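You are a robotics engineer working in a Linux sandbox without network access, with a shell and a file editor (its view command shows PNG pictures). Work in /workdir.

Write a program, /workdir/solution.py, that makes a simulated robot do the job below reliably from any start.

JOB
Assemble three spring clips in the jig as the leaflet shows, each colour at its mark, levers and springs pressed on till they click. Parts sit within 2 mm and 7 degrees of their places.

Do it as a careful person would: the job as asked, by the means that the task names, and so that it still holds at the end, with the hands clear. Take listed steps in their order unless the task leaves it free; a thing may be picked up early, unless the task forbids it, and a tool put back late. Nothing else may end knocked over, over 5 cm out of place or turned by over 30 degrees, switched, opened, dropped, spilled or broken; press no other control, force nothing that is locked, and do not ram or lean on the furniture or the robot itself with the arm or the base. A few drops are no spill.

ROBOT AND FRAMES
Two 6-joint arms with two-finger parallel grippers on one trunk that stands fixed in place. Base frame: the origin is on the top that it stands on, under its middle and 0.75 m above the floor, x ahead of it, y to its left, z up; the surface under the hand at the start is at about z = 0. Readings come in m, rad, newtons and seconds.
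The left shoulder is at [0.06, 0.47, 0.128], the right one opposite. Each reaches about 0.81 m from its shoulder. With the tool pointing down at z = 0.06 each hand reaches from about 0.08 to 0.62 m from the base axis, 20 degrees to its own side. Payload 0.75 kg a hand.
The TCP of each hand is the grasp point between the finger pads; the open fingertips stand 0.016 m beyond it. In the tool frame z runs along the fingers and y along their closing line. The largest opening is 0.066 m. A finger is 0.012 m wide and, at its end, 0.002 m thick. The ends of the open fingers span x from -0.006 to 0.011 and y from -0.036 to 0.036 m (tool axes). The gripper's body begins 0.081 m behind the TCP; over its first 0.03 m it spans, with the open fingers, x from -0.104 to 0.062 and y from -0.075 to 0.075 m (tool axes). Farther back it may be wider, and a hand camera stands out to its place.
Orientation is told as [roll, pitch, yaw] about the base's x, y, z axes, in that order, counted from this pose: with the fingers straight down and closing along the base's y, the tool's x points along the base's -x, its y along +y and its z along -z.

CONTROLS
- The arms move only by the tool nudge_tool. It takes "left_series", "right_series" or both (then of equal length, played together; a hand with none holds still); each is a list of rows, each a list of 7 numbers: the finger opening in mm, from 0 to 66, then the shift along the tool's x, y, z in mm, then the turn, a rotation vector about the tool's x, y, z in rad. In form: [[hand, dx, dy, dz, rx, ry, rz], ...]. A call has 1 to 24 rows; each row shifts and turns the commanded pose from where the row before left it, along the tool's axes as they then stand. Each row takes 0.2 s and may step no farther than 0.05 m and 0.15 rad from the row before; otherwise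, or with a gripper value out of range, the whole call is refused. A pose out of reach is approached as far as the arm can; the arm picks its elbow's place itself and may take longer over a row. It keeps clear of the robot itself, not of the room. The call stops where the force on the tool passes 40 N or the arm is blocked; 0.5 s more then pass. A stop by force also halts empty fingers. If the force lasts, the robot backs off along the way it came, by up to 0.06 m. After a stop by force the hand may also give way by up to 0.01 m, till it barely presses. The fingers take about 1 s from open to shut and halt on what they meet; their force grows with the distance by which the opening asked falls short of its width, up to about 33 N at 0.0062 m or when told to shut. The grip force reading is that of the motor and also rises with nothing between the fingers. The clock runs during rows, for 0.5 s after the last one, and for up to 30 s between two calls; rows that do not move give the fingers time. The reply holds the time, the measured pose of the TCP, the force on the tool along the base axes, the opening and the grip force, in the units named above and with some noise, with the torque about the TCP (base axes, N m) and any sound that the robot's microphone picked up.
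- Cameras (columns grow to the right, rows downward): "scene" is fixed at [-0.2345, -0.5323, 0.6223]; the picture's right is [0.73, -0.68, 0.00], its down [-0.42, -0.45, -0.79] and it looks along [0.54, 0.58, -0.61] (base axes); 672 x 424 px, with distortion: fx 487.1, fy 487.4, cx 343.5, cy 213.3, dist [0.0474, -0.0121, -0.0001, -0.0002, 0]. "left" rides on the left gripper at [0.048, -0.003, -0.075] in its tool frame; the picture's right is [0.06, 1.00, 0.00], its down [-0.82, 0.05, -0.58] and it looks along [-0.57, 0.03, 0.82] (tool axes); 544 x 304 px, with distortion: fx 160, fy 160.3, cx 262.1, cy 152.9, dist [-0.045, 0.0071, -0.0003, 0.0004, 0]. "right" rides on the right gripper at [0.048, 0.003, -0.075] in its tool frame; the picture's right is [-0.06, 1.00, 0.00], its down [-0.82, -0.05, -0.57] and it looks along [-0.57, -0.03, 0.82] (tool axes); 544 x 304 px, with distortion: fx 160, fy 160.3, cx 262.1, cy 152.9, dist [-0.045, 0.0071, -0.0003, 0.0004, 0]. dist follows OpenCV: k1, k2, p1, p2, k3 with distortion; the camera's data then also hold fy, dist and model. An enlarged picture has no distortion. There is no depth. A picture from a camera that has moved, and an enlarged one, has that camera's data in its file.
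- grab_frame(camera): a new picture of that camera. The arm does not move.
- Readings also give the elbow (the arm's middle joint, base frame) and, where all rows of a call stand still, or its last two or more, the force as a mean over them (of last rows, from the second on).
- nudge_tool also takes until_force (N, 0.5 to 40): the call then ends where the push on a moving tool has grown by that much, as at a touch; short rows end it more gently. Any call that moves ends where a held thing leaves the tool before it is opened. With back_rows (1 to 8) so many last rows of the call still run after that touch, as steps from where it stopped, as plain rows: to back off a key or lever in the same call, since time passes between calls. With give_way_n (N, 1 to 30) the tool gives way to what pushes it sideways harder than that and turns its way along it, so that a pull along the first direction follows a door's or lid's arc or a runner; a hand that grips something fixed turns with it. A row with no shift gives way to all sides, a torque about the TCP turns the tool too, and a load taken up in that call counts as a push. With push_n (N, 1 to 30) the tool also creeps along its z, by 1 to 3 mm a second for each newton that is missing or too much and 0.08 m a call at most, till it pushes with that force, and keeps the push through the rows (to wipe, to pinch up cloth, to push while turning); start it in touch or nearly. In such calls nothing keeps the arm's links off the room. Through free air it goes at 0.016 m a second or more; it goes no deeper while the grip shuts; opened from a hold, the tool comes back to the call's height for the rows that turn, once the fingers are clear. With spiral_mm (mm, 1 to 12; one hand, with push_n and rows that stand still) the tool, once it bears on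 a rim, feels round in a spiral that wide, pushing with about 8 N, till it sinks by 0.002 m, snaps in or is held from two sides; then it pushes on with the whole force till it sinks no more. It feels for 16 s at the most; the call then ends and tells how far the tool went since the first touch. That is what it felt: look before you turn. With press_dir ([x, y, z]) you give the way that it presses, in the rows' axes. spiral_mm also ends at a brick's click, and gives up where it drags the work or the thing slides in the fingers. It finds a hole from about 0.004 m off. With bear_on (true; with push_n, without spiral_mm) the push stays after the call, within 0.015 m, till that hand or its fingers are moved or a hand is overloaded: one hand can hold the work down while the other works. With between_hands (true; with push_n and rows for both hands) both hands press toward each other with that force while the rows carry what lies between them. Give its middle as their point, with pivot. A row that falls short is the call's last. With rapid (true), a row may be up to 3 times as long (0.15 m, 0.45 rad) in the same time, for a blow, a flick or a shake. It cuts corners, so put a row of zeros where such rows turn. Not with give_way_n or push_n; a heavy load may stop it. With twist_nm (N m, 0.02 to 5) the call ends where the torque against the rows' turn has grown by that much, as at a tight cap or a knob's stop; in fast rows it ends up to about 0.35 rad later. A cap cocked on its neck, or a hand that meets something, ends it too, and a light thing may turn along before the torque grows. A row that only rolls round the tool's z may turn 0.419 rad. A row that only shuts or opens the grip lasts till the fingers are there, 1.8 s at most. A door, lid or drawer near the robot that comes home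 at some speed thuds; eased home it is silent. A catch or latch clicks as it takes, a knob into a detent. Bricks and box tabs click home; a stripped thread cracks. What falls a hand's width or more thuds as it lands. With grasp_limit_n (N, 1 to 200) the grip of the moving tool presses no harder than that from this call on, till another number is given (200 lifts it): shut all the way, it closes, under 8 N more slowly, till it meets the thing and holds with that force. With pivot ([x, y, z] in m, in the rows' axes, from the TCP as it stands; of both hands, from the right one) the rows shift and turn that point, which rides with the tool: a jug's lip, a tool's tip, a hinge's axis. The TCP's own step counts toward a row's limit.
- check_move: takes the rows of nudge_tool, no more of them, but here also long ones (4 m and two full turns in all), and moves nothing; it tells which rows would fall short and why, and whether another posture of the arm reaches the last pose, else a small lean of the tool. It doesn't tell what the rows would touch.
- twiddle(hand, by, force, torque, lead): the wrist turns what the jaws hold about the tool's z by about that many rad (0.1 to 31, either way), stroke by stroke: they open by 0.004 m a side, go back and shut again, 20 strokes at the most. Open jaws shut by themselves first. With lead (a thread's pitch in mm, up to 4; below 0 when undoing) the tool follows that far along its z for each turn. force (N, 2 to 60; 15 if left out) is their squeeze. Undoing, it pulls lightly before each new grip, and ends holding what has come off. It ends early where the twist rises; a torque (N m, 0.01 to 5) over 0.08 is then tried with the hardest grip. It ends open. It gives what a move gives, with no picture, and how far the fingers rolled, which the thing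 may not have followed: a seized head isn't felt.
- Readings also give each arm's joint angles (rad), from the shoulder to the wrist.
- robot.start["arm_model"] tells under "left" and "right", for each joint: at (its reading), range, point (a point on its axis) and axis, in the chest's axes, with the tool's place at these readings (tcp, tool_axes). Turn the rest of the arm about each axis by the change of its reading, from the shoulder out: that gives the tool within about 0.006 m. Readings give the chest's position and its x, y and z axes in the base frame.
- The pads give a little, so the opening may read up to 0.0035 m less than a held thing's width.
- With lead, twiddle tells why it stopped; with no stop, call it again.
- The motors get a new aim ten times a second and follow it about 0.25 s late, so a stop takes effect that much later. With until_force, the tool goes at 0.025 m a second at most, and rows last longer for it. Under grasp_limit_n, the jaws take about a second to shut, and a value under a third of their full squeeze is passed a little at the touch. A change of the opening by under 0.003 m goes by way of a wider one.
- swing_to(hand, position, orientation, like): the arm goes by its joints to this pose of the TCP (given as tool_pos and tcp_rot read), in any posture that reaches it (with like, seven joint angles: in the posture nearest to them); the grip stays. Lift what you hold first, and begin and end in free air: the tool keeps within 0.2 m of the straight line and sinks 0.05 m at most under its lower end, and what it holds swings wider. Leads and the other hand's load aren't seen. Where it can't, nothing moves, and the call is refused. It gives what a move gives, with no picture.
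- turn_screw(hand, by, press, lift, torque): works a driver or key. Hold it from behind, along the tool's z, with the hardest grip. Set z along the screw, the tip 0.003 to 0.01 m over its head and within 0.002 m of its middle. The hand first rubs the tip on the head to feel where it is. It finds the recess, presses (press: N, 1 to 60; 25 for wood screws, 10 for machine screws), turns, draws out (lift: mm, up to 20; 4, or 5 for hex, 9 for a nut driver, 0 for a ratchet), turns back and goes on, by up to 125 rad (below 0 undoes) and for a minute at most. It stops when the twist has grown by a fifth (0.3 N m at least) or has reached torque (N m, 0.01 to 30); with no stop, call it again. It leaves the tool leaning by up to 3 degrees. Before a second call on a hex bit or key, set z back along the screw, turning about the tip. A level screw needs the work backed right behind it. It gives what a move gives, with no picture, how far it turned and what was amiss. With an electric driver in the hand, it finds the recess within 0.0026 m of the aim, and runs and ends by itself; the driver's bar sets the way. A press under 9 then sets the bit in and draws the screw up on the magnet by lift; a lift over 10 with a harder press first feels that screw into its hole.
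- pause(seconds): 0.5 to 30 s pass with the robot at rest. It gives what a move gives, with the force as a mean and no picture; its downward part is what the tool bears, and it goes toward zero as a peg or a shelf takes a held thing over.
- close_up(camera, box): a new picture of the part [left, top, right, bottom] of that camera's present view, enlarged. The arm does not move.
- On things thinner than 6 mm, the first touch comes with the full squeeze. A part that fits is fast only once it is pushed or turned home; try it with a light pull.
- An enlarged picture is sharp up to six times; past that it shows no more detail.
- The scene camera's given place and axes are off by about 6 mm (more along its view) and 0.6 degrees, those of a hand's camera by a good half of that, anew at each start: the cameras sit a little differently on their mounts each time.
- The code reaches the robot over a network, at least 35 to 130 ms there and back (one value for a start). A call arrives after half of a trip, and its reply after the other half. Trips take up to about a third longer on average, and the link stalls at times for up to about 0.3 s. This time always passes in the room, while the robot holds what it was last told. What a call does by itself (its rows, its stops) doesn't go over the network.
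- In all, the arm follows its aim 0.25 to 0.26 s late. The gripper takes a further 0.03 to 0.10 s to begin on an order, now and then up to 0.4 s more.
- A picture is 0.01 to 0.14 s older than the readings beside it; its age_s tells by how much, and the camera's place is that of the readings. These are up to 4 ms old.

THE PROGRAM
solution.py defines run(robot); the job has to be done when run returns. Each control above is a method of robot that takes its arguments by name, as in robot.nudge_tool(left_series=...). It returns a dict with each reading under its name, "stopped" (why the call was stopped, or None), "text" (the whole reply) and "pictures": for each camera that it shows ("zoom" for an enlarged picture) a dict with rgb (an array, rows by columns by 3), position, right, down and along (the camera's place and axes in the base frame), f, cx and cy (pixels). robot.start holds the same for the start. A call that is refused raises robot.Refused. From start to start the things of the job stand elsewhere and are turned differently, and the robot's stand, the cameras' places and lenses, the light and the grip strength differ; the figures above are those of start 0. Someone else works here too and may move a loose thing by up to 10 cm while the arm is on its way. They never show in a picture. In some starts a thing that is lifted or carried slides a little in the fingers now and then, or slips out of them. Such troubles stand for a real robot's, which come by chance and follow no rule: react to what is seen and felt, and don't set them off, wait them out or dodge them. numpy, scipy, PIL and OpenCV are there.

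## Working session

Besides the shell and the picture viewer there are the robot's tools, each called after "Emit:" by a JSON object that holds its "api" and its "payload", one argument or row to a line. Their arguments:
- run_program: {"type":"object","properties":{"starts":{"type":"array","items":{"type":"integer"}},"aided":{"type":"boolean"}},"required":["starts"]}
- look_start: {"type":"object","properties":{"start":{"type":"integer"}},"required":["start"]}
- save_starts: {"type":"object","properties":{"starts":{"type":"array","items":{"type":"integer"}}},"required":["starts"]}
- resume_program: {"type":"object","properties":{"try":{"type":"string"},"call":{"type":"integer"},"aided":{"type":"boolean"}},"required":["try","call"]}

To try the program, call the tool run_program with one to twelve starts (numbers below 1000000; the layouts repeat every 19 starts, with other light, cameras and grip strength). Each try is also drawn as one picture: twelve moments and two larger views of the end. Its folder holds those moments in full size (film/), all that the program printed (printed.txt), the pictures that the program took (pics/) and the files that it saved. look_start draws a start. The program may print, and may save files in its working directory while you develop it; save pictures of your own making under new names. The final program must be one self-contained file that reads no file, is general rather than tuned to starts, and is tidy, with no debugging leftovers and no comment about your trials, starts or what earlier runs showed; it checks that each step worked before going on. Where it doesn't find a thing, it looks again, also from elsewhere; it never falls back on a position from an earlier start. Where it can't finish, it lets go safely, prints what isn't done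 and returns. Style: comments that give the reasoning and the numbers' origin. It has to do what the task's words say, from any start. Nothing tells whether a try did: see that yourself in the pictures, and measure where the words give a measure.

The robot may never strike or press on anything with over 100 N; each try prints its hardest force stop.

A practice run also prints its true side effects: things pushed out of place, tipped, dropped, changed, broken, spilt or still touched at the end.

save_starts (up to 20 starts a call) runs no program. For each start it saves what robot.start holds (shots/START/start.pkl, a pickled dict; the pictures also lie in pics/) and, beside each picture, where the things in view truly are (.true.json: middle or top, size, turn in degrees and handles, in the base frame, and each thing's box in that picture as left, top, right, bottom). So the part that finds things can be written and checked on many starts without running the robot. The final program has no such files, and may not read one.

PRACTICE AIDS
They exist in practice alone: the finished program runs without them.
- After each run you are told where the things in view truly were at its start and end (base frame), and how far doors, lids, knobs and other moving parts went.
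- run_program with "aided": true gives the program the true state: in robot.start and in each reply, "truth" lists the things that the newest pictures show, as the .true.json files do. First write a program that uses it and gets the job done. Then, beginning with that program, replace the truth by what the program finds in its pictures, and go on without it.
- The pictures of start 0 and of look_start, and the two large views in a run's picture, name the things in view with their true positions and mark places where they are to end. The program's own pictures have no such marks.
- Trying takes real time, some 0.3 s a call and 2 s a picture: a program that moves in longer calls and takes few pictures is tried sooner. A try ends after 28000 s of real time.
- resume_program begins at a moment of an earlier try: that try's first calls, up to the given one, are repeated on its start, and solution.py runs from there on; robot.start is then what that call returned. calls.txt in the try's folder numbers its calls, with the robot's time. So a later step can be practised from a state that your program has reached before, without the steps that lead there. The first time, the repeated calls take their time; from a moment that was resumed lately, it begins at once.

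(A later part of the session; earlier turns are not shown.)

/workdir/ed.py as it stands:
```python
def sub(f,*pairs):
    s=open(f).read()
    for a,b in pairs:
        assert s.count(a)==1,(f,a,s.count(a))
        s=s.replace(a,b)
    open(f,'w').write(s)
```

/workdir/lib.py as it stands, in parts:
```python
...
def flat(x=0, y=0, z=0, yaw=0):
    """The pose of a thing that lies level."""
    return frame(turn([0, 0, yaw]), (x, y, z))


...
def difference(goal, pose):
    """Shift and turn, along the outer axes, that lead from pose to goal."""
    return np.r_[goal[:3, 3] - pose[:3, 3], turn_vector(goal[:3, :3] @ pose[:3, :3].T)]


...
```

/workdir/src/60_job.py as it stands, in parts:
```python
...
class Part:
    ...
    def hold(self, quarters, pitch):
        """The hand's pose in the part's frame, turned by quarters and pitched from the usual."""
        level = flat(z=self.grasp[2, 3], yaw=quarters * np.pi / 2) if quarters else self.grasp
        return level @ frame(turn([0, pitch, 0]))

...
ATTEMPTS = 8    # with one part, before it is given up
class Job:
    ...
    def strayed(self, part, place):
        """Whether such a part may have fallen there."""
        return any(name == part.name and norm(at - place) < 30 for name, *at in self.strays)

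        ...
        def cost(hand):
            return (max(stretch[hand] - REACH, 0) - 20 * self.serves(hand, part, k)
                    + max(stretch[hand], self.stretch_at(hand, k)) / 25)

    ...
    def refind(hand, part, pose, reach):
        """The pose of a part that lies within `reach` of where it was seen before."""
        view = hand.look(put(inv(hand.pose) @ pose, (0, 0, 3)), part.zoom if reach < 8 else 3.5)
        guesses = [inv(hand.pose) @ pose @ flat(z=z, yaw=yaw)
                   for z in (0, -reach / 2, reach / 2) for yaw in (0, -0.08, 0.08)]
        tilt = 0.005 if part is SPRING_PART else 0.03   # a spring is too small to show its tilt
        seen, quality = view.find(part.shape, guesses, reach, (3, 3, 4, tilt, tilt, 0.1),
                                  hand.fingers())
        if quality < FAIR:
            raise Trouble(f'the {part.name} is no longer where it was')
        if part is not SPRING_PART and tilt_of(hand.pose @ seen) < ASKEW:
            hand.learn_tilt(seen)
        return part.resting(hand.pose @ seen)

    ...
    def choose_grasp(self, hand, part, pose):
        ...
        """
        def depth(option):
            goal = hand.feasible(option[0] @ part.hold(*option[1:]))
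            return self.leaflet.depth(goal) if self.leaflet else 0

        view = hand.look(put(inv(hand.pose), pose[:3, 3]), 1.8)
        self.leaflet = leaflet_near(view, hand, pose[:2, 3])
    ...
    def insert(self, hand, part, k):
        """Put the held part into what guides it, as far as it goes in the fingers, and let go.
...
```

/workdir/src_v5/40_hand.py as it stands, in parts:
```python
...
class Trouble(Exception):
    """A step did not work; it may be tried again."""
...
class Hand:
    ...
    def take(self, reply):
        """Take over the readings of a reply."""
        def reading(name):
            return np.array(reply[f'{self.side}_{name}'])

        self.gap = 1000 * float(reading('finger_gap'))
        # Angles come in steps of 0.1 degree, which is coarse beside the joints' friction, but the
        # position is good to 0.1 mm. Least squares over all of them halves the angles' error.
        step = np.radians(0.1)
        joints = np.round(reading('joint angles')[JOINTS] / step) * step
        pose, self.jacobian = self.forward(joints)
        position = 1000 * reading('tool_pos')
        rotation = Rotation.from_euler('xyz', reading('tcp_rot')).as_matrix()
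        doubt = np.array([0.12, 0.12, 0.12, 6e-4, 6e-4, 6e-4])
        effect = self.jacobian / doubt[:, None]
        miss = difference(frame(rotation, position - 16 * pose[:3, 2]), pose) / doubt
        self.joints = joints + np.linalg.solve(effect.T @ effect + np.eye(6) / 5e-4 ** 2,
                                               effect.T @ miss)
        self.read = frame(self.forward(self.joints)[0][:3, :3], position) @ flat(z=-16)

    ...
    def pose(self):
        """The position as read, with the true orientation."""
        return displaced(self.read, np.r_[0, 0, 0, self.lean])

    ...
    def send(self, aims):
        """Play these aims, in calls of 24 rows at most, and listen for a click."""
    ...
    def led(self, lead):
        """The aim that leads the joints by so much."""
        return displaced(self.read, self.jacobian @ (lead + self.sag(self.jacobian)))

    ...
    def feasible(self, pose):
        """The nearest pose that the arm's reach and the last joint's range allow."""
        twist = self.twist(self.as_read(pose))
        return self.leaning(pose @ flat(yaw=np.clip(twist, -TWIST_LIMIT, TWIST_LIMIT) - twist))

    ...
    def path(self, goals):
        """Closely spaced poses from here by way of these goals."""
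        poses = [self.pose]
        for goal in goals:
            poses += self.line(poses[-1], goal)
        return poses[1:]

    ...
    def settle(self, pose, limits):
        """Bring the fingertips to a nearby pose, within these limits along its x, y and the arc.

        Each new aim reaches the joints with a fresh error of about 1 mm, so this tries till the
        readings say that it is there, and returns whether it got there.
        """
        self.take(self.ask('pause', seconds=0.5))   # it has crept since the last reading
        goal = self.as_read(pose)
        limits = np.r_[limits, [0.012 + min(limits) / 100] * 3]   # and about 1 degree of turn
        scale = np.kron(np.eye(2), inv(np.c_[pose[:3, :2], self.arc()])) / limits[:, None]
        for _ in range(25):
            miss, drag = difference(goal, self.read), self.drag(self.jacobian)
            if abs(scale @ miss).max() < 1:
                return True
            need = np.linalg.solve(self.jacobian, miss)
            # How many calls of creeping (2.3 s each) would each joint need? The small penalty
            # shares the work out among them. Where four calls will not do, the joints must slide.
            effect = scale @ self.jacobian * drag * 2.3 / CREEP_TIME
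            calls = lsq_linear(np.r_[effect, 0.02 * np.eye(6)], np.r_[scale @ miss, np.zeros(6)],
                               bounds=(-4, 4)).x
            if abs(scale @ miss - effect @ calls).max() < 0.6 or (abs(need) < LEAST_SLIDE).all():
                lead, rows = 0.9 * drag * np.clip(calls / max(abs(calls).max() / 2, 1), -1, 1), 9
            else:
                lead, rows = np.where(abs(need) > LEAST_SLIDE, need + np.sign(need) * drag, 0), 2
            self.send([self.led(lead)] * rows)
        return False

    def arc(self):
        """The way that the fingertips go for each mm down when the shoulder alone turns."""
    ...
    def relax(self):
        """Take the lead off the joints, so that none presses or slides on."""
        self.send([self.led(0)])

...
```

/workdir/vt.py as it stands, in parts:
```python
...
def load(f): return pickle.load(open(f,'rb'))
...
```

```bash
cd /workdir; sed -n 280,325p src/60_job.py; cat exp_drop.py; cat dev.py; cat tri.sh; cat ed.py
```

```text
        for option in sorted(((pose, *grasp) for grasp in GRASPS for pose in poses), key=depth):
            goal = margin @ option[0] @ part.hold(*option[1:])
            if hand.clear(*self.route(hand, hand.feasible(raised(goal, 45))), hand.feasible(goal)):
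                return option
        raise Trouble(f'the {part.name} lies too close to the robot')

    def approach(self, hand, part, pose, grasp):
        """Bring the open fingers round the part, by sight; returns its pose as last seen."""
        self.travel(hand, hand.feasible(pose @ raised(grasp, 30)))
        for _ in range(3):   # come down only from straight above, or a finger lands on the part
            pose = self.refind(hand, part, pose, 14)
            above = hand.feasible(pose @ raised(grasp, 26))
            if norm((above - hand.pose)[:2, 3]) < 5:
                break
            hand.move(above)
        hand.move(*[hand.feasible(pose @ raised(grasp, height)) for height in (16, 8)])
        for reach in (5, 3, 3, 3, 3):
            pose = self.refind(hand, part, pose, reach)
            goal = hand.feasible(pose @ grasp)
            if (abs(put(inv(goal), hand.pose[:3, 3])) < (1.2, 1.5, 0.9)).all():
                break
            hand.settle(goal, (0.8, 1.0, 0.5))
            hand.relax()
        # Half a lever's thickness too high would leave the pads too little to hold.
        if (abs(put(inv(goal), hand.pose[:3, 3])) > (2.5, 3, 1.8)).any():
            raise Trouble(f'the hand does not get to the {part.name}')
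        return pose

    def pick(self, hand, part, pose):
        """Grasp the part, check its width between the fingers, and lift it."""
        pose, quarters, pitch = self.choose_grasp(hand, part, pose)
        grasp, width = part.hold(quarters, pitch), part.length if quarters else part.width
        if pose[2, 3] < 8 or self.strayed(part, pose[:2, 3]):   # no rib leaves room below it
            grasp = raised(grasp, max(1.2 - grasp[2, 3], 0))
        hand.opening = width + 12
        pose = self.approach(hand, part, pose, grasp)
        hand.grip(0)
        if abs(hand.gap - width + 1) > 3:   # the pads give by about 1 mm
            self.let_go(hand, width)
            raise Trouble(f'the {part.name} was not caught right')
        # The pads have centred it and turned it square: only its pitch, x and z stay as they were.
        square = flat(yaw=quarters * np.pi / 2)
        held = inv(hand.pose) @ pose @ square
        held = frame(turn(turn_vector(held[:3, :3]) * (0, 1, 0)), held[:3, 3] * (1, 0, 1))
        hand.held = held @ inv(square)
        hand.move(hand.leaning(raised(hand.pose, 20)))
# practice only: let parts fall on the way, to exercise the recovery code
run0=run
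def run(robot):
    robot=Recorder(robot); hook()
    rng=np.random.default_rng(int(abs(robot.start['left_tool_pos'][0])*1e5))
    todo={'base':int(rng.integers(3)),'lever':int(rng.integers(3)),'spring':int(rng.integers(3))}
    ins=Job.insert
    def insert(self,hand,part,k):
        kind=part.name.split()[-1]
        if todo.get(kind)==k:
            del todo[kind]
            goal=hand.jig @ self.seat(part,k) @ inv(hand.held)
            s=rng.uniform(0.1,0.8)
            line=hand.line(raised(hand.pose,TRAVEL-hand.pose[2,3]),raised(goal,TRAVEL-goal[2,3]))
            self.travel(hand,hand.leaning(line[int(s*len(line))]))
            say('DROP',kind,s,hand.pose)
            hand.grip(part.width+8); hand.grip(0); hand.aim,hand.astray=hand.read,True
            r=hand.robot.grab_frame(camera=hand.side)
            say('TRUTH',[(t['centre'],t['yaw'],t['tilt']) for t in r.get('truth',[]) if kind in t['name'] and norm(np.array(t['centre'][:2])*1000-hand.pose[:2,3])<50])
            raise Trouble('dropped for practice')
        return ins(self,hand,part,k)
    Job.insert=insert
    rec=Job.recover
    def recover(self,part,k):
        if sum('to be seen' in str(t) for t in self.troubles)>=2: raise Trouble('practice: given up')
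        return rec(self,part,k)
    Job.recover=recover
    try: run0(robot)
    except Exception as e:
        import traceback; traceback.print_exc(file=DEV['file']); say('FAILED',e); print('FAILED',e)
    finally: dump()

# ------------------------------------------------------------------ development hooks only
import pickle, os, sys
np.set_printoptions(precision=3, suppress=True, linewidth=170)
DEV = dict(n=0, log=[], out='.', t=0, draw=True)
def desc(T):
    r = np.degrees(Rotation.from_matrix(T[:3, :3]).as_euler('xyz'))
    return '(%.2f %.2f %.2f | %.1f %.1f %.1f)' % (*T[:3, 3], *r)
def overlay(view, shape, pose, cover=Shape(), sc=2, im=None, col=(0, 255, 0)):
    if im is None: im = cv2.resize(view.rgb[:, :, ::-1].astype('u1'), None, fx=sc, fy=sc, interpolation=cv2.INTER_CUBIC)
    p, _ = view.edge_points(shape, pose, cover, 3.0)
    for u in view.project(put(pose, p)):
        cv2.circle(im, tuple(int(x) for x in np.round(((u + .5) * sc - .5) * 16)), 12, col, -1, cv2.LINE_AA, 4)
    return im
class Recorder:
    def __init__(s, robot):
        if not isinstance(robot, Replay): DEV['file'] = open('say.txt', 'w')
        s.robot = robot; s.start = robot.start; s.Refused = robot.Refused
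        DEV['log'].append(('start', {}, robot.start))
    def __getattr__(s, name):
        f = getattr(s.robot, name)
        def call(**kw):
            r = f(**kw); DEV['log'].append((name, kw, r)); DEV['n'] += 1; DEV['t'] = r.get('t', DEV['t'])
            if r.get('stopped'): say('STOPPED', r['stopped'])
            extra = [l for l in r.get('text', '').split('\n') if l and not l.startswith(('t:', 'left', 'right', 'chest', 'zoom'))]
            if extra and name not in ('close_up', 'check_move'): say('TEXT', extra)
            return r
        return call
def say(*a):
    print('[%d %.0fs]' % (DEV['n'], DEV['t']), *[desc(x) if isinstance(x, np.ndarray) and x.shape == (4, 4) else '%.2f' % x if isinstance(x, float) else x for x in a], file=DEV.get('file'), flush=True)
def dump():
    pickle.dump(DEV['log'], open('log.pkl', 'wb'))
def hook():
    fit0, see0, settle0 = View.fit, View.find, Hand.settle
    state = dict(quiet=0)
    def show(view, shape, pose, q, cover):
        name = {id(BASE): 'base', id(LEVER): 'lever', id(SPRING): 'spring'}.get(id(shape), 'jig' if len(shape.edges) > 100 else 'other')
        say('  fit', name, float(q), pose)
        if DEV['draw']:
            view.dbg = overlay(view, shape, pose, cover, im=getattr(view, 'dbg', None), col=(0, 255, 0) if name == 'jig' else (255, 0, 255))
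            cv2.imwrite('%s/o%03d.jpg' % (DEV['out'], DEV['n']), view.dbg)
    def fit(self, shape, guess, spread, cover=Shape(), **k):
        r = fit0(self, shape, guess, spread, cover, **k)
        state['jq'] = float(r[1])
        if not state['quiet'] and len(shape.edges) < 150: show(self, shape, *r, cover)
        return r
    def see(view, shape, guesses, reach, spread, cover):
        state['quiet'] = 1; r = see0(view, shape, guesses, reach, spread, cover); state['quiet'] = 0
        show(view, shape, *r, cover); return r
    def settle(self, pose, lim):
        n, t = DEV['n'], DEV['t']; d0 = difference(pose, self.pose); r = settle0(self, pose, lim)
        say('  settle', r, DEV['n'] - n, 'calls %.0fs' % (DEV['t'] - t), d0[:3].round(1), '->', (difference(pose, self.pose) * [1, 1, 1, 1e3, 1e3, 1e3]).round(2))
        return r
    sj0 = Job.see_jig
    def see_jig(self, hand, view, k, cover, reach):
        j = sj0(self, hand, view, k, cover, reach)
        if DEV['draw']:
            view.dbg = overlay(view, self.assembly(k), j, cover, im=getattr(view, 'dbg', None)); cv2.imwrite('%s/o%03d.jpg' % (DEV['out'], DEV['n']), view.dbg)
        return j
    View.fit, View.find, Hand.settle, Job.see_jig = fit, see, settle, see_jig
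    def after(cls, name, f):
        raw = cls.__dict__[name]; static = isinstance(raw, staticmethod); g = raw.__func__ if static else raw
        def w(*a, **k):
            r = g(*a, **k); f(r, *a); return r
        setattr(cls, name, staticmethod(w) if static else w)
    after(Hand, 'calibrate', lambda r, h: say('cal', r))
    after(Job, 'identify', lambda r, J, h, p, place, *a: say('located' if r is not None else '  not there:', p.name, h.side, np.round(place), r))
    after(Job, 'choose_grasp', lambda r, J, h, p, pose: (say('grasp', *r[1:]), J.leaflet and say('leaflet', J.leaflet.foot, J.leaflet.half, 'depth', J.leaflet.depth(h.feasible(r[0] @ p.hold(*r[1:]))))))
    after(Job, 'pick', lambda r, J, h, p, pose: say('held', h.held, h.gap))
    after(Job, 'see_jig', lambda r, J, h, *a: say('  jig', state.get('jq', 0.), h.jig))
    after(Job, 'sight', lambda r, J, h, *a: say('part in seat', inv(r) @ h.held))
    after(Job, 'inspect', lambda r, J, h, p, *a: say(p.name, 'in seat', r))
    after(Job, 'finish', lambda r, J, h, p, k, place: say('RESULT', p.name, k, h.clicked, J.fitted[k][-1][1]))
    after(Job, 'fit', lambda r, J, *a: checkpoint(J))
    after(Job, 'prepare', lambda r, J: checkpoint(J))
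    sh0 = Job.see_held
    def see_held(hand, view, part):
        was = hand.held
        try: sh0(hand, view, part)
        finally:
            if norm(difference(was, hand.held) * [1, 1, 1, 30, 30, 30]) > 2: say('SLID', was, hand.held, hand.gap)
    Job.see_held = staticmethod(see_held)
    rec0 = Job.recover
    def recover(J, part, k):
        say('TROUBLE', J.troubles[-1]); checkpoint(J); return rec0(J, part, k)
    Job.recover = recover
class Replay:
    def __init__(s, f): s.log = pickle.load(open(f, 'rb')); s.start = s.log[0][2]; s.i = 0; s.Refused = KeyError
    def __getattr__(s, n):
        def call(**k):
            s.i += 1; assert s.log[s.i][0] == n and s.log[s.i][1] == k, (s.i, n); return s.log[s.i][2]
        return call
def checkpoint(J, **extra):
    for H in J.hands: H.send([H.aim]) if 0 else None
    st = dict(hands=[{k: v for k, v in H.__dict__.items() if k != 'robot'} for H in J.hands],
              rest={k: v for k, v in J.__dict__.items() if k not in ('hands', 'jig', 'fitted', 'working', 'troubles', 'leaflet')}, leaflet=J.leaflet and (J.leaflet.foot, J.leaflet.half), working=J.working and J.hands.index(J.working),
              fitted=[[(p.name, T) for p, T in n] for n in J.fitted], extra=extra)
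    try: pickle.dump(st, open('state%d.pkl' % DEV['n'], 'wb'))
    except Exception as e: say('no checkpoint', e)
def restore(robot, path):
    st = pickle.load(open(path, 'rb')); J = Job.__new__(Job); J.__dict__.update(st['rest']); J.hands = []; J.troubles = []; J.leaflet = st.get('leaflet') and Leaflet(*st['leaflet'])
    for d in st['hands']:
        H = Hand.__new__(Hand); H.__dict__.update(d); H.robot = robot; J.hands.append(H)
    P = {p.name: p for p in (BASE_PART, SPRING_PART, *LEVER_PARTS.values())}; J.working = None if st['working'] is None else J.hands[st['working']]
    J.fitted = [[(P[p], T) for p, T in n] for n in st['fitted']]
    DEV['n'] = int(path.split('state')[-1][:-4])
    return J, st['extra']
for d in runs/$1*; do echo == $d $(grep -c "heard: snap" $d/say.txt) snaps; grep -E "TROUBLE|STOPPED|FAILED|TEXT|grasp [^0]|grasp 0 [^0]|grasp 0 0\.|depth [^0]" $d/say.txt | cut -c1-150 | grep -v "heard: snap" | head -${2:-12}; done
def sub(f,*pairs):
    s=open(f).read()
    for a,b in pairs:
        assert s.count(a)==1,(f,a,s.count(a))
        s=s.replace(a,b)
    open(f,'w').write(s)
```

```bash
cd /workdir; cat src/10_geometry.py src/20_shapes.py
```

```text
"""Assemble three spring clips in their jig: bases, then levers, then springs.

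The arms' readings are some millimetres and degrees off, while the parts fit to half a millimetre.
So every grasp and every joint is made by sight: the hand camera sees the fingers, the held part
and its seat in one picture, edge models of them are fitted to it, and the hand moves by the
difference. Lengths are in mm, angles in rad, poses are 4 x 4 matrices.
"""
import contextlib
import itertools
from dataclasses import dataclass

import cv2
import numpy as np
from numpy.linalg import inv, norm
from scipy.optimize import lsq_linear
from scipy.spatial import cKDTree
from scipy.spatial.transform import Rotation


# ---------------------------------------------------------------------------------------- poses

def frame(rotation, origin=(0, 0, 0)):
    pose = np.eye(4)
    pose[:3, :3], pose[:3, 3] = rotation, origin
    return pose


def turn(vector):
    return Rotation.from_rotvec(vector).as_matrix()


def turn_vector(rotation):
    return Rotation.from_matrix(rotation).as_rotvec()


def flat(x=0, y=0, z=0, yaw=0):
    """The pose of a thing that lies level."""
    return frame(turn([0, 0, yaw]), (x, y, z))


def yaw_of(pose):
    return np.arctan2(pose[1, 0], pose[0, 0])


def tilt_of(pose):
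    return np.arccos(np.clip(pose[2, 2], -1, 1))


def levelled(pose):
    return flat(*pose[:3, 3], yaw_of(pose))


def wrap(angle):
    return (angle + np.pi) % (2 * np.pi) - np.pi


def put(pose, points):
    """Points given in a pose's own frame, in the outer one."""
    return np.asarray(points, float) @ pose[:3, :3].T + pose[:3, 3]


def difference(goal, pose):
    """Shift and turn, along the outer axes, that lead from pose to goal."""
    return np.r_[goal[:3, 3] - pose[:3, 3], turn_vector(goal[:3, :3] @ pose[:3, :3].T)]


def displaced(pose, step):
    """The pose after such a shift and turn."""
    return frame(turn(step[3:]) @ pose[:3, :3], pose[:3, 3] + step[:3])


def raised(pose, height):
    return flat(z=height) @ pose


# The robot's tool frame has z down the fingers. The hand frame used here is that frame turned
# over, with its origin between the fingertips (16 mm beyond the TCP): fingers straight down is
# then flat(x, y, z, yaw), like a part that lies level. The camera is on its -x side.
TOOL_TO_HAND = frame(np.diag([-1.0, 1.0, -1.0]), (0, 0, 16))


# --------------------------------------------------------------------------------------- shapes

class Shape:
    """Flat faces, which hide what is behind them, and the edges to look for in a picture."""

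    def __init__(self, faces=(), edges=()):
        self.faces = list(faces)
        self.edges = np.reshape(edges, (-1, 2, 3))

    def __add__(self, other):
        return Shape(self.faces + other.faces, np.r_[self.edges, other.edges])

    def at(self, pose):
        return Shape([put(pose, face) for face in self.faces], put(pose, self.edges))

    def solid(self):
        return Shape(self.faces)

    def hides(self, points, eye):
        """For each point, whether a face lies between it and the eye (by the even-odd rule)."""
        rays = eye - points
        rays /= norm(rays, axis=1, keepdims=True)
        hidden = np.zeros(len(points), bool)
        for face in self.faces:
            after = np.roll(face, -1, axis=0)
            normal = np.cross(face, after).sum(axis=0)
            way = (face[0] - points) @ normal / (rays @ normal + 1e-12)
            behind = np.flatnonzero(~hidden & (way > 0.1))
            u, v = np.argsort(abs(normal))[:2]
            hit = points[behind, None] + rays[behind, None] * way[behind, None, None]
            share = (hit[..., v] - face[:, v]) / (after[:, v] - face[:, v] + 1e-12)
            crossed = (share >= 0) & (share < 1)
            crossed &= hit[..., u] < face[:, u] + share * (after[:, u] - face[:, u])
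            hidden[behind[crossed.sum(axis=1) % 2 == 1]] = True
        return hidden


def loop(points):
    """The edges of a closed outline."""
    return np.stack([points, np.roll(points, -1, axis=0)], axis=1)


def lifted(outline, height, axis='z'):
    """A plane outline in space: its two coordinates fill the axes other than the one named."""
    return np.insert(np.asarray(outline, float), 'xyz'.index(axis), height, axis=1)


def loft(low, high):
    """The solid between two outlines; the upper one's edges come first, and so count first."""
    walls = [np.r_[a, b[::-1]] for a, b in zip(loop(low), loop(high))]
    return Shape([low, high] + walls, np.r_[loop(high), loop(low), np.stack([low, high], axis=1)])


def prism(outline, low, high, axis='z'):
    return loft(lifted(outline, low, axis), lifted(outline, high, axis))


def drawn(outline, height):
    """Edges only: the rim of a hole, or a painted patch."""
    return Shape(edges=loop(lifted(outline, height)))


def box(x0, x1, y0, y1):
    return [(x0, y0), (x1, y0), (x1, y1), (x0, y1)]


def mirrored(half):
    """A whole outline from its half with y >= 0."""
    return half + [(x, -y) for x, y in reversed(half) if y]


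def with_twin(shape):
    """A shape and its mirror image in y."""
    return shape + shape.at(np.diag([1.0, -1.0, 1.0, 1.0]))


# All sizes below were measured in enlarged hand camera pictures, scaled by the clip's stated
# length of 50 mm. A part's origin is under its middle, and x points away from the colour marks.

def base_shape():
    """A plate with a ring at one end, two slots for the spring and two posts for the lever."""
    plate, post = 2.62, 11.32
    outline = mirrored([(-25, 8.07), (-22.58, 11.33), (-1.6, 11.35), (6.73, 8.95), (10.44, 10.84),
                        (14.61, 11.3), (18.67, 10.14), (22.03, 7.65), (24.25, 4.06), (25, 0)])
    hole = [(16.11 + 3.46 * np.cos(a), 3.46 * np.sin(a)) for a in np.arange(12) * np.pi / 6]
    side = [(-7.81, plate), (-7.81, 10.44), (-7.11, post), (-5.58, post), (-4.88, 10.44),
            (-4.88, plate)]
    slot = drawn(box(-17.55, -8.0, 4.88, 7.16), plate)
    return (prism(outline, 0, plate) + drawn(hole, plate)
            + with_twin(slot + prism(side, 9.28, 11.35, 'y')))


def lever_shape():
    """A plate with two notches for the posts, two slots for the spring and a small slit."""
    top = 3.56
    outline = mirrored([(-18, 8.72), (-15.74, 11.87), (-4.18, 12.52), (-3.95, 8.82), (-0.08, 8.85),
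                        (0.24, 13.78), (8.53, 14.78), (18, 6.44)])
    return (prism(outline, 0, top) + drawn(box(13.06, 14.09, -3.51, 3.51), top)
            + with_twin(drawn(box(-13.06, -3.77, 4.8, 7.22), top)))


def spring_shape():
    """A U of strip steel that stands on its legs, with a window in its back."""
    width = 3.87
    outer = [(6.31, 0), (6.08, 2.47), (6.31, 8.02), (5.63, 9.11), (3.63, 10.18), (2.04, 10.74),
             (0, 11.06)]
    inner = [(5.63, 0), (5.34, 2.47), (5.6, 7.8), (5.12, 8.6), (3.33, 9.52), (1.86, 10.01),
             (0, 10.33)]
    half = prism(outer + inner[::-1], width, -width, 'x')
    # The back is smoothly bent: only its rims and the legs' ends show as edges.
    rims = [edge for edge in half.edges if edge[:, 1].any() and
            (edge[0, 0] == edge[1, 0] or not edge[:, 2].any())]
    window = np.array([(-1.69, 0, 11.1), (-1.69, 2.0, 10.78), (1.69, 2.0, 10.78), (1.69, 0, 11.1)])
    return with_twin(Shape(half.faces, np.r_[rims, loop(window)[:3]]))


SPRING_HEIGHT = 11.1
NEST_PITCH = 62.0
NEST_HEIGHT = 9.7   # of a nest's floor above the jig's plate
NEST_FLOOR = 20.0   # and above the table
MARK_X = -41.3      # of a colour mark's middle from its nest's middle


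def nest_shape():
    """A block with a waist for the fingers, six chamfered tabs, and the mark before it."""
    block = mirrored([(-29.25, 15.4), (-15.4, 15.4), (-15.4, 8.45), (6.65, 8.45), (6.65, 15.4),
                      (29.25, 15.4)])

    def tab(inner, outer):
        return [(inner, 0), (inner, 2.7), ((inner + outer) / 2, 4.65), (outer, 4.65), (outer, 0)]

    sides = prism(tab(11.75, 15.4), -23.25, -16.4, 'x') + prism(tab(11.75, 15.4), 8.7, 18.55, 'x')
    ends = prism(tab(25.3, 29.25), -7.75, 7.75, 'y') + prism(tab(-25.3, -29.25), -7.75, 7.75, 'y')
    mark = drawn(box(MARK_X - 6.05, MARK_X + 6.05, -13.05, 13.05), -NEST_HEIGHT)
    return prism(block, -NEST_HEIGHT, 0) + with_twin(sides) + ends + mark


def finger_shape(gap, margin=0.0):
    """Both fingers in the hand frame; with a margin, as something to stay clear of in pictures."""
    def section(height):
        return lifted(box(-5 - 0.2 * height - margin, 5 + 0.356 * height + margin,
                          gap / 2 - 0.12 + 0.1 * height - margin,
                          gap / 2 + 1.51 + 0.453 * height + margin), height - margin)

    tip, up = section(0), section(25)
    edges = [(tip[0], tip[1]), (tip[0], tip[3]), (tip[0], up[0]), (tip[1], up[1]), (tip[3], up[3])]
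    return with_twin(Shape(loft(tip, section(80)).faces, edges))


BASE, LEVER, SPRING, NEST = base_shape(), lever_shape(), spring_shape(), nest_shape()
NESTS = [flat(y=k * NEST_PITCH) for k in (1, 0, -1)]   # in the jig's frame, from left to right
JIG = sum((NEST.at(nest) for nest in NESTS), drawn(box(-51.55, 38.95, -107, 107), -NEST_HEIGHT))
# Points round the underside of the gripper's body, whose size is stated, in the hand frame.
BODY = np.concatenate([np.linspace(*edge, 12) for edge in loop(lifted(box(-62, 104, -75, 75), 97))])
```

```bash
cd /workdir; cat src/30_vision.py src/50_survey.py
```

```text
# --------------------------------------------------------------------------------------- vision

# A fit's quality is the share of the model's edges that the picture shows. Blur and glare leave a
# true fit 0.65 to 1; by chance, up to about 0.4 match on the table, and less on a black nest.
GOOD, FAIR, POOR = 0.6, 0.45, 0.3


def best_of(fits):
    return max(fits, key=lambda fit: fit[1])


class View:
    """An enlarged, hence undistorted, hand camera picture. Poses in it are in the hand frame."""

    def __init__(self, picture, mount):
        self.rgb = picture['rgb'].astype(np.float32)
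        self.smooth = cv2.GaussianBlur(self.rgb, (0, 0), 0.7)
        self.size = np.array(self.rgb.shape[1::-1])
        self.eye = mount[:3, 3]
        self.focal = picture['f']
        lens = np.array([[self.focal, 0, picture['cx']], [0, self.focal, picture['cy']], [0, 0, 1]])
        self.matrix = lens @ inv(mount)[:3]

    def project(self, points):
        image = points @ self.matrix[:, :3].T + self.matrix[:, 3]
        return image[..., :2] / np.maximum(image[..., 2:], 1e-3)

    def plan(self, plane, reach, grain):
        """The picture laid onto the plane z = 0 of a pose (column x, row y), and where it holds."""
        count = 2 * round(reach / grain) + 1
        corner = -(count // 2) * grain
        mapping = (self.matrix @ plane)[:, [0, 1, 3]] @ [[grain, 0, corner], [0, grain, corner],
                                                         [0, 0, 1]]
        shrink = grain * self.focal / norm(plane[:3, 3] - self.eye)
        source = cv2.GaussianBlur(self.rgb, (0, 0), max(0.4 * shrink, 0.3))   # against aliasing
        flags = cv2.WARP_INVERSE_MAP | cv2.INTER_LINEAR
        image = cv2.warpPerspective(source, mapping, (count, count), flags=flags,
                                    borderMode=cv2.BORDER_REPLICATE)
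        seen = cv2.warpPerspective(np.ones_like(source[..., 0]), mapping, (count, count),
                                   flags=flags)
        return image, seen > 0.99

    def edge_points(self, shape, pose, cover, spacing):
        """Points on the shape's visible edges, `spacing` pixels apart, with their directions."""
        ends = self.project(put(pose, shape.edges))
        lengths = norm(ends[:, 1] - ends[:, 0], axis=1)
        counts = np.clip(np.round((lengths - 3) / spacing + 0.3), 0, 400).astype(int)
        edge = np.repeat(np.arange(len(counts)), counts)
        share = np.concatenate([(np.arange(n) + 0.5) / max(n, 1) for n in counts])
        share = 0.5 + (share - 0.5) * (1 - 3 / lengths[edge])   # corners blur: keep off them
        along = shape.edges[edge, 1] - shape.edges[edge, 0]
        points = shape.edges[edge, 0] + along * share[:, None]
        pixels = self.project(put(pose, points))
        keep = np.flatnonzero(((pixels > 4) & (pixels < self.size - 5)).all(axis=1))
        keep = keep[~(shape.at(pose) + cover).hides(put(pose, points[keep]), self.eye)]
        # Two edges that run side by side within the blur show as one: the first listed stays.
        heading = (ends[edge, 1] - ends[edge, 0]) / lengths[edge, None]
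        first, second = keep[cKDTree(pixels[keep]).query_pairs(3.2, output_type='ndarray')].T
        offset = pixels[second] - pixels[first]
        beside = abs((offset * heading[first]).sum(axis=1)) < 0.7 * spacing
        beside &= abs((heading[first] * heading[second]).sum(axis=1)) > 0.95
        beside &= edge[first] != edge[second]
        keep = np.setdiff1d(keep, second[beside])
        return points[keep], along[keep] / norm(along[keep], axis=1, keepdims=True)

    def find_edges(self, pixels, heading, radius):
        """Square to each heading: that direction, and the best edge's offset and contrast."""
        across = np.c_[-heading[:, 1], heading[:, 0]]
        steps = np.arange(-radius - 0.75, radius + 0.8, 0.25)
        line = pixels[:, None] + across[:, None] * steps[:, None]
        profile = np.mean([cv2.remap(self.smooth, np.float32(line + heading[:, None] * slide), None,
                                     cv2.INTER_LINEAR, borderMode=cv2.BORDER_REPLICATE)
                           for slide in (-1.5, 0, 1.5)], axis=0)
        slope = norm(profile[:, 4:] - profile[:, :-4], axis=2)
        before, here, after, steps = slope[:, :-2], slope[:, 1:-1], slope[:, 2:], steps[3:-3]
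        # Among the slope's peaks the nearer ones count more; a parabola refines the best.
        merit = ((here >= before) & (here > after)) * here * np.exp(-(steps / radius) ** 2)
        best = np.arange(len(pixels)), merit.argmax(axis=1)
        bend = np.minimum((before - 2 * here + after)[best], -1e-6)
        offset = steps[best[1]] + np.clip(0.125 * (before - after)[best] / bend, -0.25, 0.25)
        return across, offset, np.where(merit[best] > 0, here[best], 0)

    def fit(self, shape, guess, spread, cover=Shape(), radii=(7, 5, 3, 2, 2)):
        """The pose that lays the shape's edges on the picture's, and its quality.

        spread: how far the guess may be off (three shifts, three turns, in the shape's axes).
        cover: what stands in front of the shape. radii: each round's search range in pixels.
        """
        pose, quality = guess, 0.0
        for count, radius in enumerate(radii):
            if count in (0, 2):
                points, along = self.edge_points(shape, pose, cover, 3.0)
            if len(points) < 12:
                return guess, 0.0
            pixels = self.project(put(pose, points))
            heading = self.project(put(pose, points + 0.1 * along)) - pixels
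            heading /= norm(heading, axis=1, keepdims=True) + 1e-9
            across, offset, contrast = self.find_edges(pixels, heading, radius)
            # How far each of six small motions of the shape moves each point across its edge.
            motions = [frame(turn(step[3:]), step[:3]) for step in np.eye(6) * 1e-4]
            effect = np.stack([((self.project(put(pose @ motion, points)) - pixels) * across).sum(1)
                               for motion in motions], axis=1) / 1e-4
            # Edges barely above the grain, of 2 grey levels, count less, and so do those that
            # disagree with the rest (Cauchy weights).
            trust = np.clip((contrast - 2) / 10, 0, 1)
            stiffness = np.diag(1 / np.square(spread))
            strayed = difference(inv(guess) @ pose, np.eye(4))
            step = np.zeros(6)
            for width in radius * np.array([1.0, 0.5, 0.3, 0.2, 0.2]):
                weight = trust / (1 + ((offset - effect @ step) / width) ** 2)
                step = np.linalg.solve(effect.T * weight @ effect + stiffness,
                                       effect.T @ (weight * offset) - stiffness @ strayed)
            pose = pose @ frame(turn(step[3:]), step[:3])
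            quality = np.mean((abs(offset - effect @ step) < 0.8) & (contrast > 4))
        return pose, quality

    def hunt(self, shape, guesses, reach, cover=Shape(), grain=0.5):
        """Slide each guess up to `reach` in its own plane to where its edges match best.

        Returns the moved guesses, best first. They must all lie near the first one.
        """
        top = shape.edges[..., 2].mean()
        plane = guesses[0] @ flat(z=top)
        slack = round(reach / grain)
        image, _ = self.plan(plane, reach + 1.5 * abs(shape.edges).max() + 5, grain)
        slope = np.stack([cv2.Sobel(image, -1, *order, scale=0.25) for order in ((1, 0), (0, 1))],
                         axis=-1)
        slopes = [norm(slope @ np.float32([-np.sin(a), np.cos(a)]), axis=2)
                  for a in np.arange(8) * np.pi / 8]
        # One map of edges for each of eight headings. It saturates, so that a faint outline that
        # is all there beats a few glaring edges, and is blurred to forgive a wrong height.
        maps = []
        for k in range(8):
            edge = np.maximum(slopes[k] - slopes[(k + 4) % 8] - 2, 0)
            maps.append(cv2.GaussianBlur(edge / (edge + 15), (0, 0), 1.2))
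        to_plan = inv((self.matrix @ plane)[:, [0, 1, 3]])
        middle = len(image) // 2

        def on_plan(points):
            spots = np.c_[self.project(points), np.ones(len(points))] @ to_plan.T
            return spots[:, :2] / spots[:, 2:] / grain + middle

        found = []
        for guess in guesses:
            points, along = self.edge_points(shape, guess, cover, 6.0)
            spots = on_plan(put(guess, points))
            heading = on_plan(put(guess, points + 0.1 * along)) - spots
            bins = np.round(np.arctan2(heading[:, 1], heading[:, 0]) * 8 / np.pi).astype(int) % 8
            score = np.zeros((2 * slack + 1,) * 2, np.float32)
            spots = np.clip(np.round(spots), slack, 2 * middle - slack).astype(int)
            for (u, v), k in zip(spots, bins):
                score += maps[k][v - slack:v + slack + 1, u - slack:u + slack + 1]
            _, best, _, (u, v) = cv2.minMaxLoc(score)
            # What lies above the plan, nearer to the eye, moves less than its image on it.
            height, eye = put(inv(plane), [put(guess, (0, 0, top)), self.eye])[:, 2]
            shift = plane[:3, :2] @ [u - slack, v - slack] * grain * (1 - height / eye)
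            found.append((best / (len(points) + 10), flat(*shift) @ guess))
        return [pose for _, pose in sorted(found, key=lambda entry: -entry[0])]

    def find(self, shape, guesses, reach, spread, cover):
        """The best fit among the first guess and the likeliest places that a hunt turns up."""
        starts = guesses[:1] + self.hunt(shape, guesses, reach, cover)[:4]
        return best_of(self.fit(shape, start, spread, cover) for start in starts)

    def colour_at(self, points):
        columns, rows = np.clip(self.project(points), 0, self.size - 1).astype(int).T
        return np.median(self.smooth[rows, columns], axis=0)


# --------------------------------------------------------------------------------------- survey

HUES = {'red': 0, 'yellow': 48, 'blue': 218}   # of the levers and marks, in degrees, as measured


def colour_masks(image, grey, saturation):
    """Where each lever colour shows, once the camera's cast is taken out by the table's grey."""
    hue, strength, value = cv2.split(cv2.cvtColor(np.float32(image * grey.mean() / grey),
                                                  cv2.COLOR_RGB2HSV))
    vivid = (strength > saturation) & (value > 0.55 * grey.mean())
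    return {name: vivid & (abs((hue - at + 180) % 360 - 180) < 22) for name, at in HUES.items()}


def tone(colour, grey, saturation):
    """A lever's colour, or else 'pale' like a base or 'dark' like a nest."""
    masks = colour_masks(colour[None, None], grey, saturation)
    names = [name for name, mask in masks.items() if mask.any()]
    return names[0] if names else 'pale' if colour.mean() > 0.9 * grey.mean() else 'dark'


def disc(width):
    return cv2.getStructuringElement(cv2.MORPH_ELLIPSE, (width, width))


def closed(mask):
    """The mask with gaps of under 5 pixels filled."""
    return cv2.morphologyEx(np.uint8(mask), cv2.MORPH_CLOSE, disc(5))


def blobs(mask):
    """Outline, middle, width and length of each patch of a mask."""
    outlines, _ = cv2.findContours(np.uint8(mask), cv2.RETR_EXTERNAL, cv2.CHAIN_APPROX_NONE)
    for outline in outlines:
        middle, sides, _ = cv2.minAreaRect(outline)
        yield outline, np.array(middle), min(sides) + 1, max(sides) + 1


def rough(image):
    """Where a plan of 1 mm grain has edges. Shade and mottle change by under 4 % a mm."""
    level = cv2.GaussianBlur(np.log(image.mean(axis=2) + 10), (0, 0), 0.8)
    return np.hypot(*np.gradient(level)) > 0.04


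def clutter(view, hand, shape, pose):
    """The share of edges in a ring of 15 mm round a thing."""
    reach = int(abs(shape.edges).max()) + 17
    image, ring = view.plan(pose, reach, 1.0)
    grid = np.mgrid[-reach:reach + 1, -reach:reach + 1].T
    ring &= abs(norm(grid, axis=2) - reach + 7.5) < 7.5
    ring[ring] = ~finger_shape(hand.gap, 2).hides(put(pose, lifted(grid[ring], 0)), view.eye)
    return rough(image)[ring].sum() / max(ring.sum(), 1)


def table_plan(view, hand, centre, reach):
    """A level plan of 1 mm grain round a point, and where it shows more than the fingers."""
    plane = inv(hand.pose) @ flat(*centre)
    image, seen = view.plan(plane, reach, 1.0)
    grid = np.mgrid[-reach:reach + 1:4, -reach:reach + 1:4].T
    behind = finger_shape(hand.gap, 1.5).hides(put(plane, lifted(grid.reshape(-1, 2), 0)), view.eye)
    behind = behind.reshape(grid.shape[:2]).repeat(4, axis=0).repeat(4, axis=1)
    return image, seen & ~behind[:len(seen), :len(seen)]


def paper_in(image, seen):
    """Where a plan shows the leaflet: a smooth area, larger than a part and paler than the table.

    The exposure varies, but a third of each picture or more is table.
    """
    light = image.mean(axis=2)
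    smooth = np.uint8(seen & ~rough(image))
    table = np.percentile(light[seen], 25)
    paper = np.zeros_like(smooth)
    for outline, _, _, length in blobs(smooth):
        if length > 70:
            area = cv2.drawContours(np.zeros_like(smooth), [outline], 0, 1, cv2.FILLED) & smooth
            if np.median(light[area > 0]) > 1.5 * table:
                cv2.fillConvexPoly(paper, cv2.convexHull(outline), 1)
    return paper


def sightings(view, hand):
    """What may be a mark or a part in a picture from high up, as (kind, x, y).

    Sizes tell them apart, with a wide margin: marks have 12 x 26 mm, levers 30 x 36, bases 23 x 50
    and springs 8 x 13. A close look has to confirm each.
    """
    reach = 330
    centre = put(hand.pose, (40, 0, 0))[:2]
    image, seen = table_plan(view, hand, (*centre, 10), reach)
    if hand.grey is None:
        hand.grey = np.median(image[seen], axis=0)
    light, paper = image.mean(axis=2), paper_in(image, seen)
    found = []

    def note(kind, middle):
        found.append((kind, *(centre + middle - reach)))

    def in_open(middle):
        """The leaflet's drawings must not count."""
        return not paper[int(middle[1]), int(middle[0])]

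    # Glare bleaches yellow to a saturation of 0.26; bright paper has up to 0.13.
    saturation = np.interp(image.max(axis=2), (150, 220), (0.4, 0.18))
    for colour, mask in colour_masks(image, hand.grey, saturation).items():
        for _, middle, width, length in blobs(mask & seen):
            if 8 < width < 17 and 20 < length < 33:
                note(colour + ' mark', middle)
            elif width >= 17 and 28 < length < 52 and in_open(middle):
                note(colour + ' lever', middle)
    # A base is white, and narrow enough to vanish when the picture is opened by 35 mm.
    white = (image / hand.grey).min(axis=2)
    ground = cv2.morphologyEx(white, cv2.MORPH_OPEN, disc(35))
    for _, middle, width, length in blobs(seen & (white > ground + 0.4) & (white > 1.15)):
        if 16 < width < 38 and 38 < length < 66 and in_open(middle):
            note('base', middle)
    # A spring may shine or look dark: it is a small spot with plain ground all round it.
    odd = abs(light - cv2.medianBlur(np.uint8(light), 31)) > 0.17 * hand.grey.mean()
    for _, middle, width, length in blobs(closed(odd & seen)):
        if 5 < width < 22 and 8 < length < 28 and in_open(middle):
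            around = np.arange(36) * np.pi / 18
            u, v = np.clip(middle + (length / 2 + 5) * np.c_[np.cos(around), np.sin(around)],
                           0, 2 * reach).astype(int).T
            plain = seen[v, u] & ~odd[v, u] & (abs(light[v, u] / np.median(light[v, u]) - 1) < 0.2)
            if plain.mean() > 0.75:
                note('spring', middle)
    return found


def jig_in(view, hand, seen):
    """The jig's pose in the hand frame and its marks' colours, if their row has been sighted."""
    marks = [(kind.split()[0], np.array(place)) for kind, *place in seen if kind.endswith('mark')]
    best, found = GOOD, None
    for row in itertools.permutations(marks, 3):
        colours, (left, middle, right) = zip(*row)
        if (len(set(colours)) == 3 and abs(norm(left - right) / (2 * NEST_PITCH) - 1) < 0.12
                and norm(left + right - 2 * middle) < 12):
            yaw = np.arctan2(*(left - right)[::-1]) - np.pi / 2
            guess = inv(hand.pose) @ flat(*middle, 10, yaw) @ flat(-MARK_X, 0, NEST_HEIGHT)
            pose, quality = view.fit(JIG, guess, (20, 20, 20, 0.05, 0.05, 0.1), hand.fingers(),
                                     radii=(9, 7, 5, 4, 3, 2, 2, 2))
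            if quality > best:
                best, found = quality, (pose, colours)
    return found


@dataclass
class Leaflet:
    """As much of the leaflet as showed. It stands loose, and leans back by 1 mm for each 2 up."""
    foot: np.ndarray   # the middle of its lower edge, with x to the back
    half: float        # of that edge's length

    def depth(self, pose):
        """How far the gripper's body comes into it at this pose, with a margin of 8 mm."""
        x, y, z = put(inv(self.foot) @ pose, BODY).T
        return max(np.minimum(x - z / 2, self.half - abs(y)).max() + 8, 0)

    def backed(self, pose):
        """The pose, drawn back till the body, of 140 mm radius when pitched, is free to turn."""
        x, _, z = put(inv(self.foot) @ pose, (0, 0, 60))
        return flat(*-max(x - z / 2 + 140, 0) * self.foot[:3, 0]) @ pose


def leaflet_near(view, hand, place):
    """The leaflet, if it shows round this place: a large pale patch beyond the jig."""
    reach, floor = 160, hand.jig[2, 3] - NEST_FLOOR
    image, seen = table_plan(view, hand, (*place, floor), reach)
    ahead = np.arange(-reach, reach + 1)
    light = image.mean(axis=2)
    table = np.median(light[seen & (ahead < 0)])
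    pale = seen & (light > 1.35 * table) & (place[0] + ahead > hand.jig[0, 3] + 60)
    step = np.roll(light, -3, axis=1) > 1.3 * np.roll(light, 3, axis=1)   # glare has no sharp edge
    step &= abs(ahead) < reach - 3
    found = None
    for outline, _, _, _ in blobs(closed(pale)):
        points = np.array([(u, v) for u, v in outline[:, 0] if step[v, u]])
        if cv2.contourArea(outline) > 2000 and len(points):   # a base has half that area
            # The foot is the longest straight stretch on the robot's side.
            for yaw in np.radians(np.arange(-30, 31)):
                x, y, _ = put(flat(yaw=-yaw), lifted(points - reach + place, 0)).T
                edge = y[x < x.min() + 2.5]
                if np.ptp(edge) / 2 > (found.half if found else 15):
                    middle = flat(x.min(), edge.min() + np.ptp(edge) / 2, floor)
                    found = Leaflet(flat(yaw=yaw) @ middle, np.ptp(edge) / 2)
    return found
```

```bash
cd /workdir; cp -r src src_v6; cat > /tmp/e1.py <<'EOF'
import sys; sys.path.insert(0,'/workdir')
import ed
ed.sub('src/40_hand.py',
("""        self.gap = 1000 * float(reading('finger_gap'))
""","""        self.gap = 1000 * float(reading('finger_gap'))
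        self.bears = reading('wrist_force')[2] > 10   # in small steps friction reads up to 5 N
"""),
("""        readings say that it is there, and returns whether it got there.
""","""        readings say that it is there or that it bears on something. Returns whether it got there.
"""),
("""        for _ in range(25):
            miss, drag = difference(goal, self.read), self.drag(self.jacobian)
            if abs(scale @ miss).max() < 1:
                return True
""","""        pushes = 0
        for _ in range(25):
            miss, drag = difference(goal, self.read), self.drag(self.jacobian)
            if abs(scale @ miss).max() < 1:
                return True
            if pushes == 3:
                break
"""),
("""            self.send([self.led(lead)] * rows)
        return False
""","""            self.send([self.led(lead)] * rows)
            pushes += self.bears
        return False
"""))
ed.sub('src/60_job.py',
("""            hand.settle(goal, (0.8, 1.0, 0.5))
            hand.relax()
""","""            if not hand.settle(goal, (0.8, 1.0, 0.5)) and hand.bears:
                raise Trouble(f'a finger has landed on something beside the {part.name}')
            hand.relax()
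"""),
("""        def depth(option):
            goal = hand.feasible(option[0] @ part.hold(*option[1:]))
            return self.leaflet.depth(goal) if self.leaflet else 0

""","""        def cost(option):
            goal = hand.feasible(option[0] @ part.hold(*option[1:]))
            return self.leaflet.depth(goal) if self.leaflet else 0, crosswise and not option[1]

        # A fallen part may leave a finger no room at its side: every other try takes it by its ends.
        crosswise = self.strayed(part, pose[:2, 3]) and len(self.troubles) in range(2, ATTEMPTS, 2)
"""),
("for pose in poses), key=depth):","for pose in poses), key=cost):"),
("""                   for z in (0, -reach / 2, reach / 2) for yaw in (0, -0.08, 0.08)]
        tilt = 0.005""","""                   for z in heights for yaw in (0, -0.08, 0.08)]
        tilt = 0.005"""),
("""        guesses = [inv(hand.pose) @ pose @ flat(z=z, yaw=yaw)
                   for z in heights""","""        heights = (0, -reach / 2, reach / 2) + (-reach, reach) * (reach > 8)
        guesses = [inv(hand.pose) @ pose @ flat(z=z, yaw=yaw)
                   for z in heights"""))
EOF
python3 /tmp/e1.py; awk 'length>100{print FILENAME": "FNR}' src/*.py; cat t_same.py; ls runs | tail -30
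```

```text
src/60_job.py: 273
import sys
from lib import *
for d in sys.argv[1:]:
    R=Replay(d+'/log.pkl')
    try: run(R); print(d,'same',R.i,len(R.log)-1,flush=True)
    except AssertionError as e: print(d,'diverged',e,flush=True)
030_start51
030_start59
031_start100
031_start101
031_start102
031_start103
031_start104
031_start105
031_start106
031_start107
031_start108
031_start109
031_start110
031_start111
032_start100
032_start101
032_start103
032_start104
032_start106
032_start107
032_start110
032_start111
033_start100
033_start101
033_start103
033_start104
033_start106
033_start107
033_start110
033_start111
```

```bash
cd /workdir; cat > /tmp/e2.py <<'EOF'
import sys; sys.path.insert(0,'/workdir')
import ed
ed.sub('src/60_job.py',
("""        # A fallen part may leave a finger no room at its side: every other try takes it by its ends.
""","""        # A fallen part may leave a finger no room at its side: each second go takes it by its ends.
"""),
("""        heights = (0, -reach / 2, reach / 2) + (-reach, reach) * (reach > 8)
""","""        # From afar a part's height shows worse than its place.
        heights = reach * np.array([0, -0.5, 0.5] if reach < 8 else [0, -0.5, 0.5, -1, 1])
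"""))
EOF
python3 /tmp/e2.py; awk 'length>100{print FILENAME": "FNR}' src/*.py; ./build.sh exp_drop.py
python3 - <<'EOF'
# would the new "bears" rule have ended any settle of the complete unaided runs?
import pickle,glob,numpy as np
for d in sorted(glob.glob('/workdir/runs/03[01]_*')):
    L=pickle.load(open(d+'/log.pkl','rb'))
    worst=0;cur=None
    for n,kw,r in L[1:]:
        if n=='pause': cur=0; continue
        if cur is None: continue
        if n!='nudge_tool': cur=None; continue
        side=list(kw)[0].split('_')[0]; rows=list(kw.values())[0]
        if len(rows) not in (2,9): cur=None; continue
        cur+=r[side+'_wrist_force'][2]>10; worst=max(worst,cur)
    print(d[-12:],worst,end='; ')
EOF
```

```text
/030_start40 1; /030_start44 0; /030_start45 0; /030_start46 0; /030_start47 1; /030_start49 0; /030_start51 1; /030_start59 0; 031_start100 0; 031_start101 0; 031_start102 0; 031_start103 0; 031_start104 0; 031_start105 0; 031_start106 0; 031_start107 0; 031_start108 0; 031_start109 0; 031_start110 0; 031_start111 0; 
```

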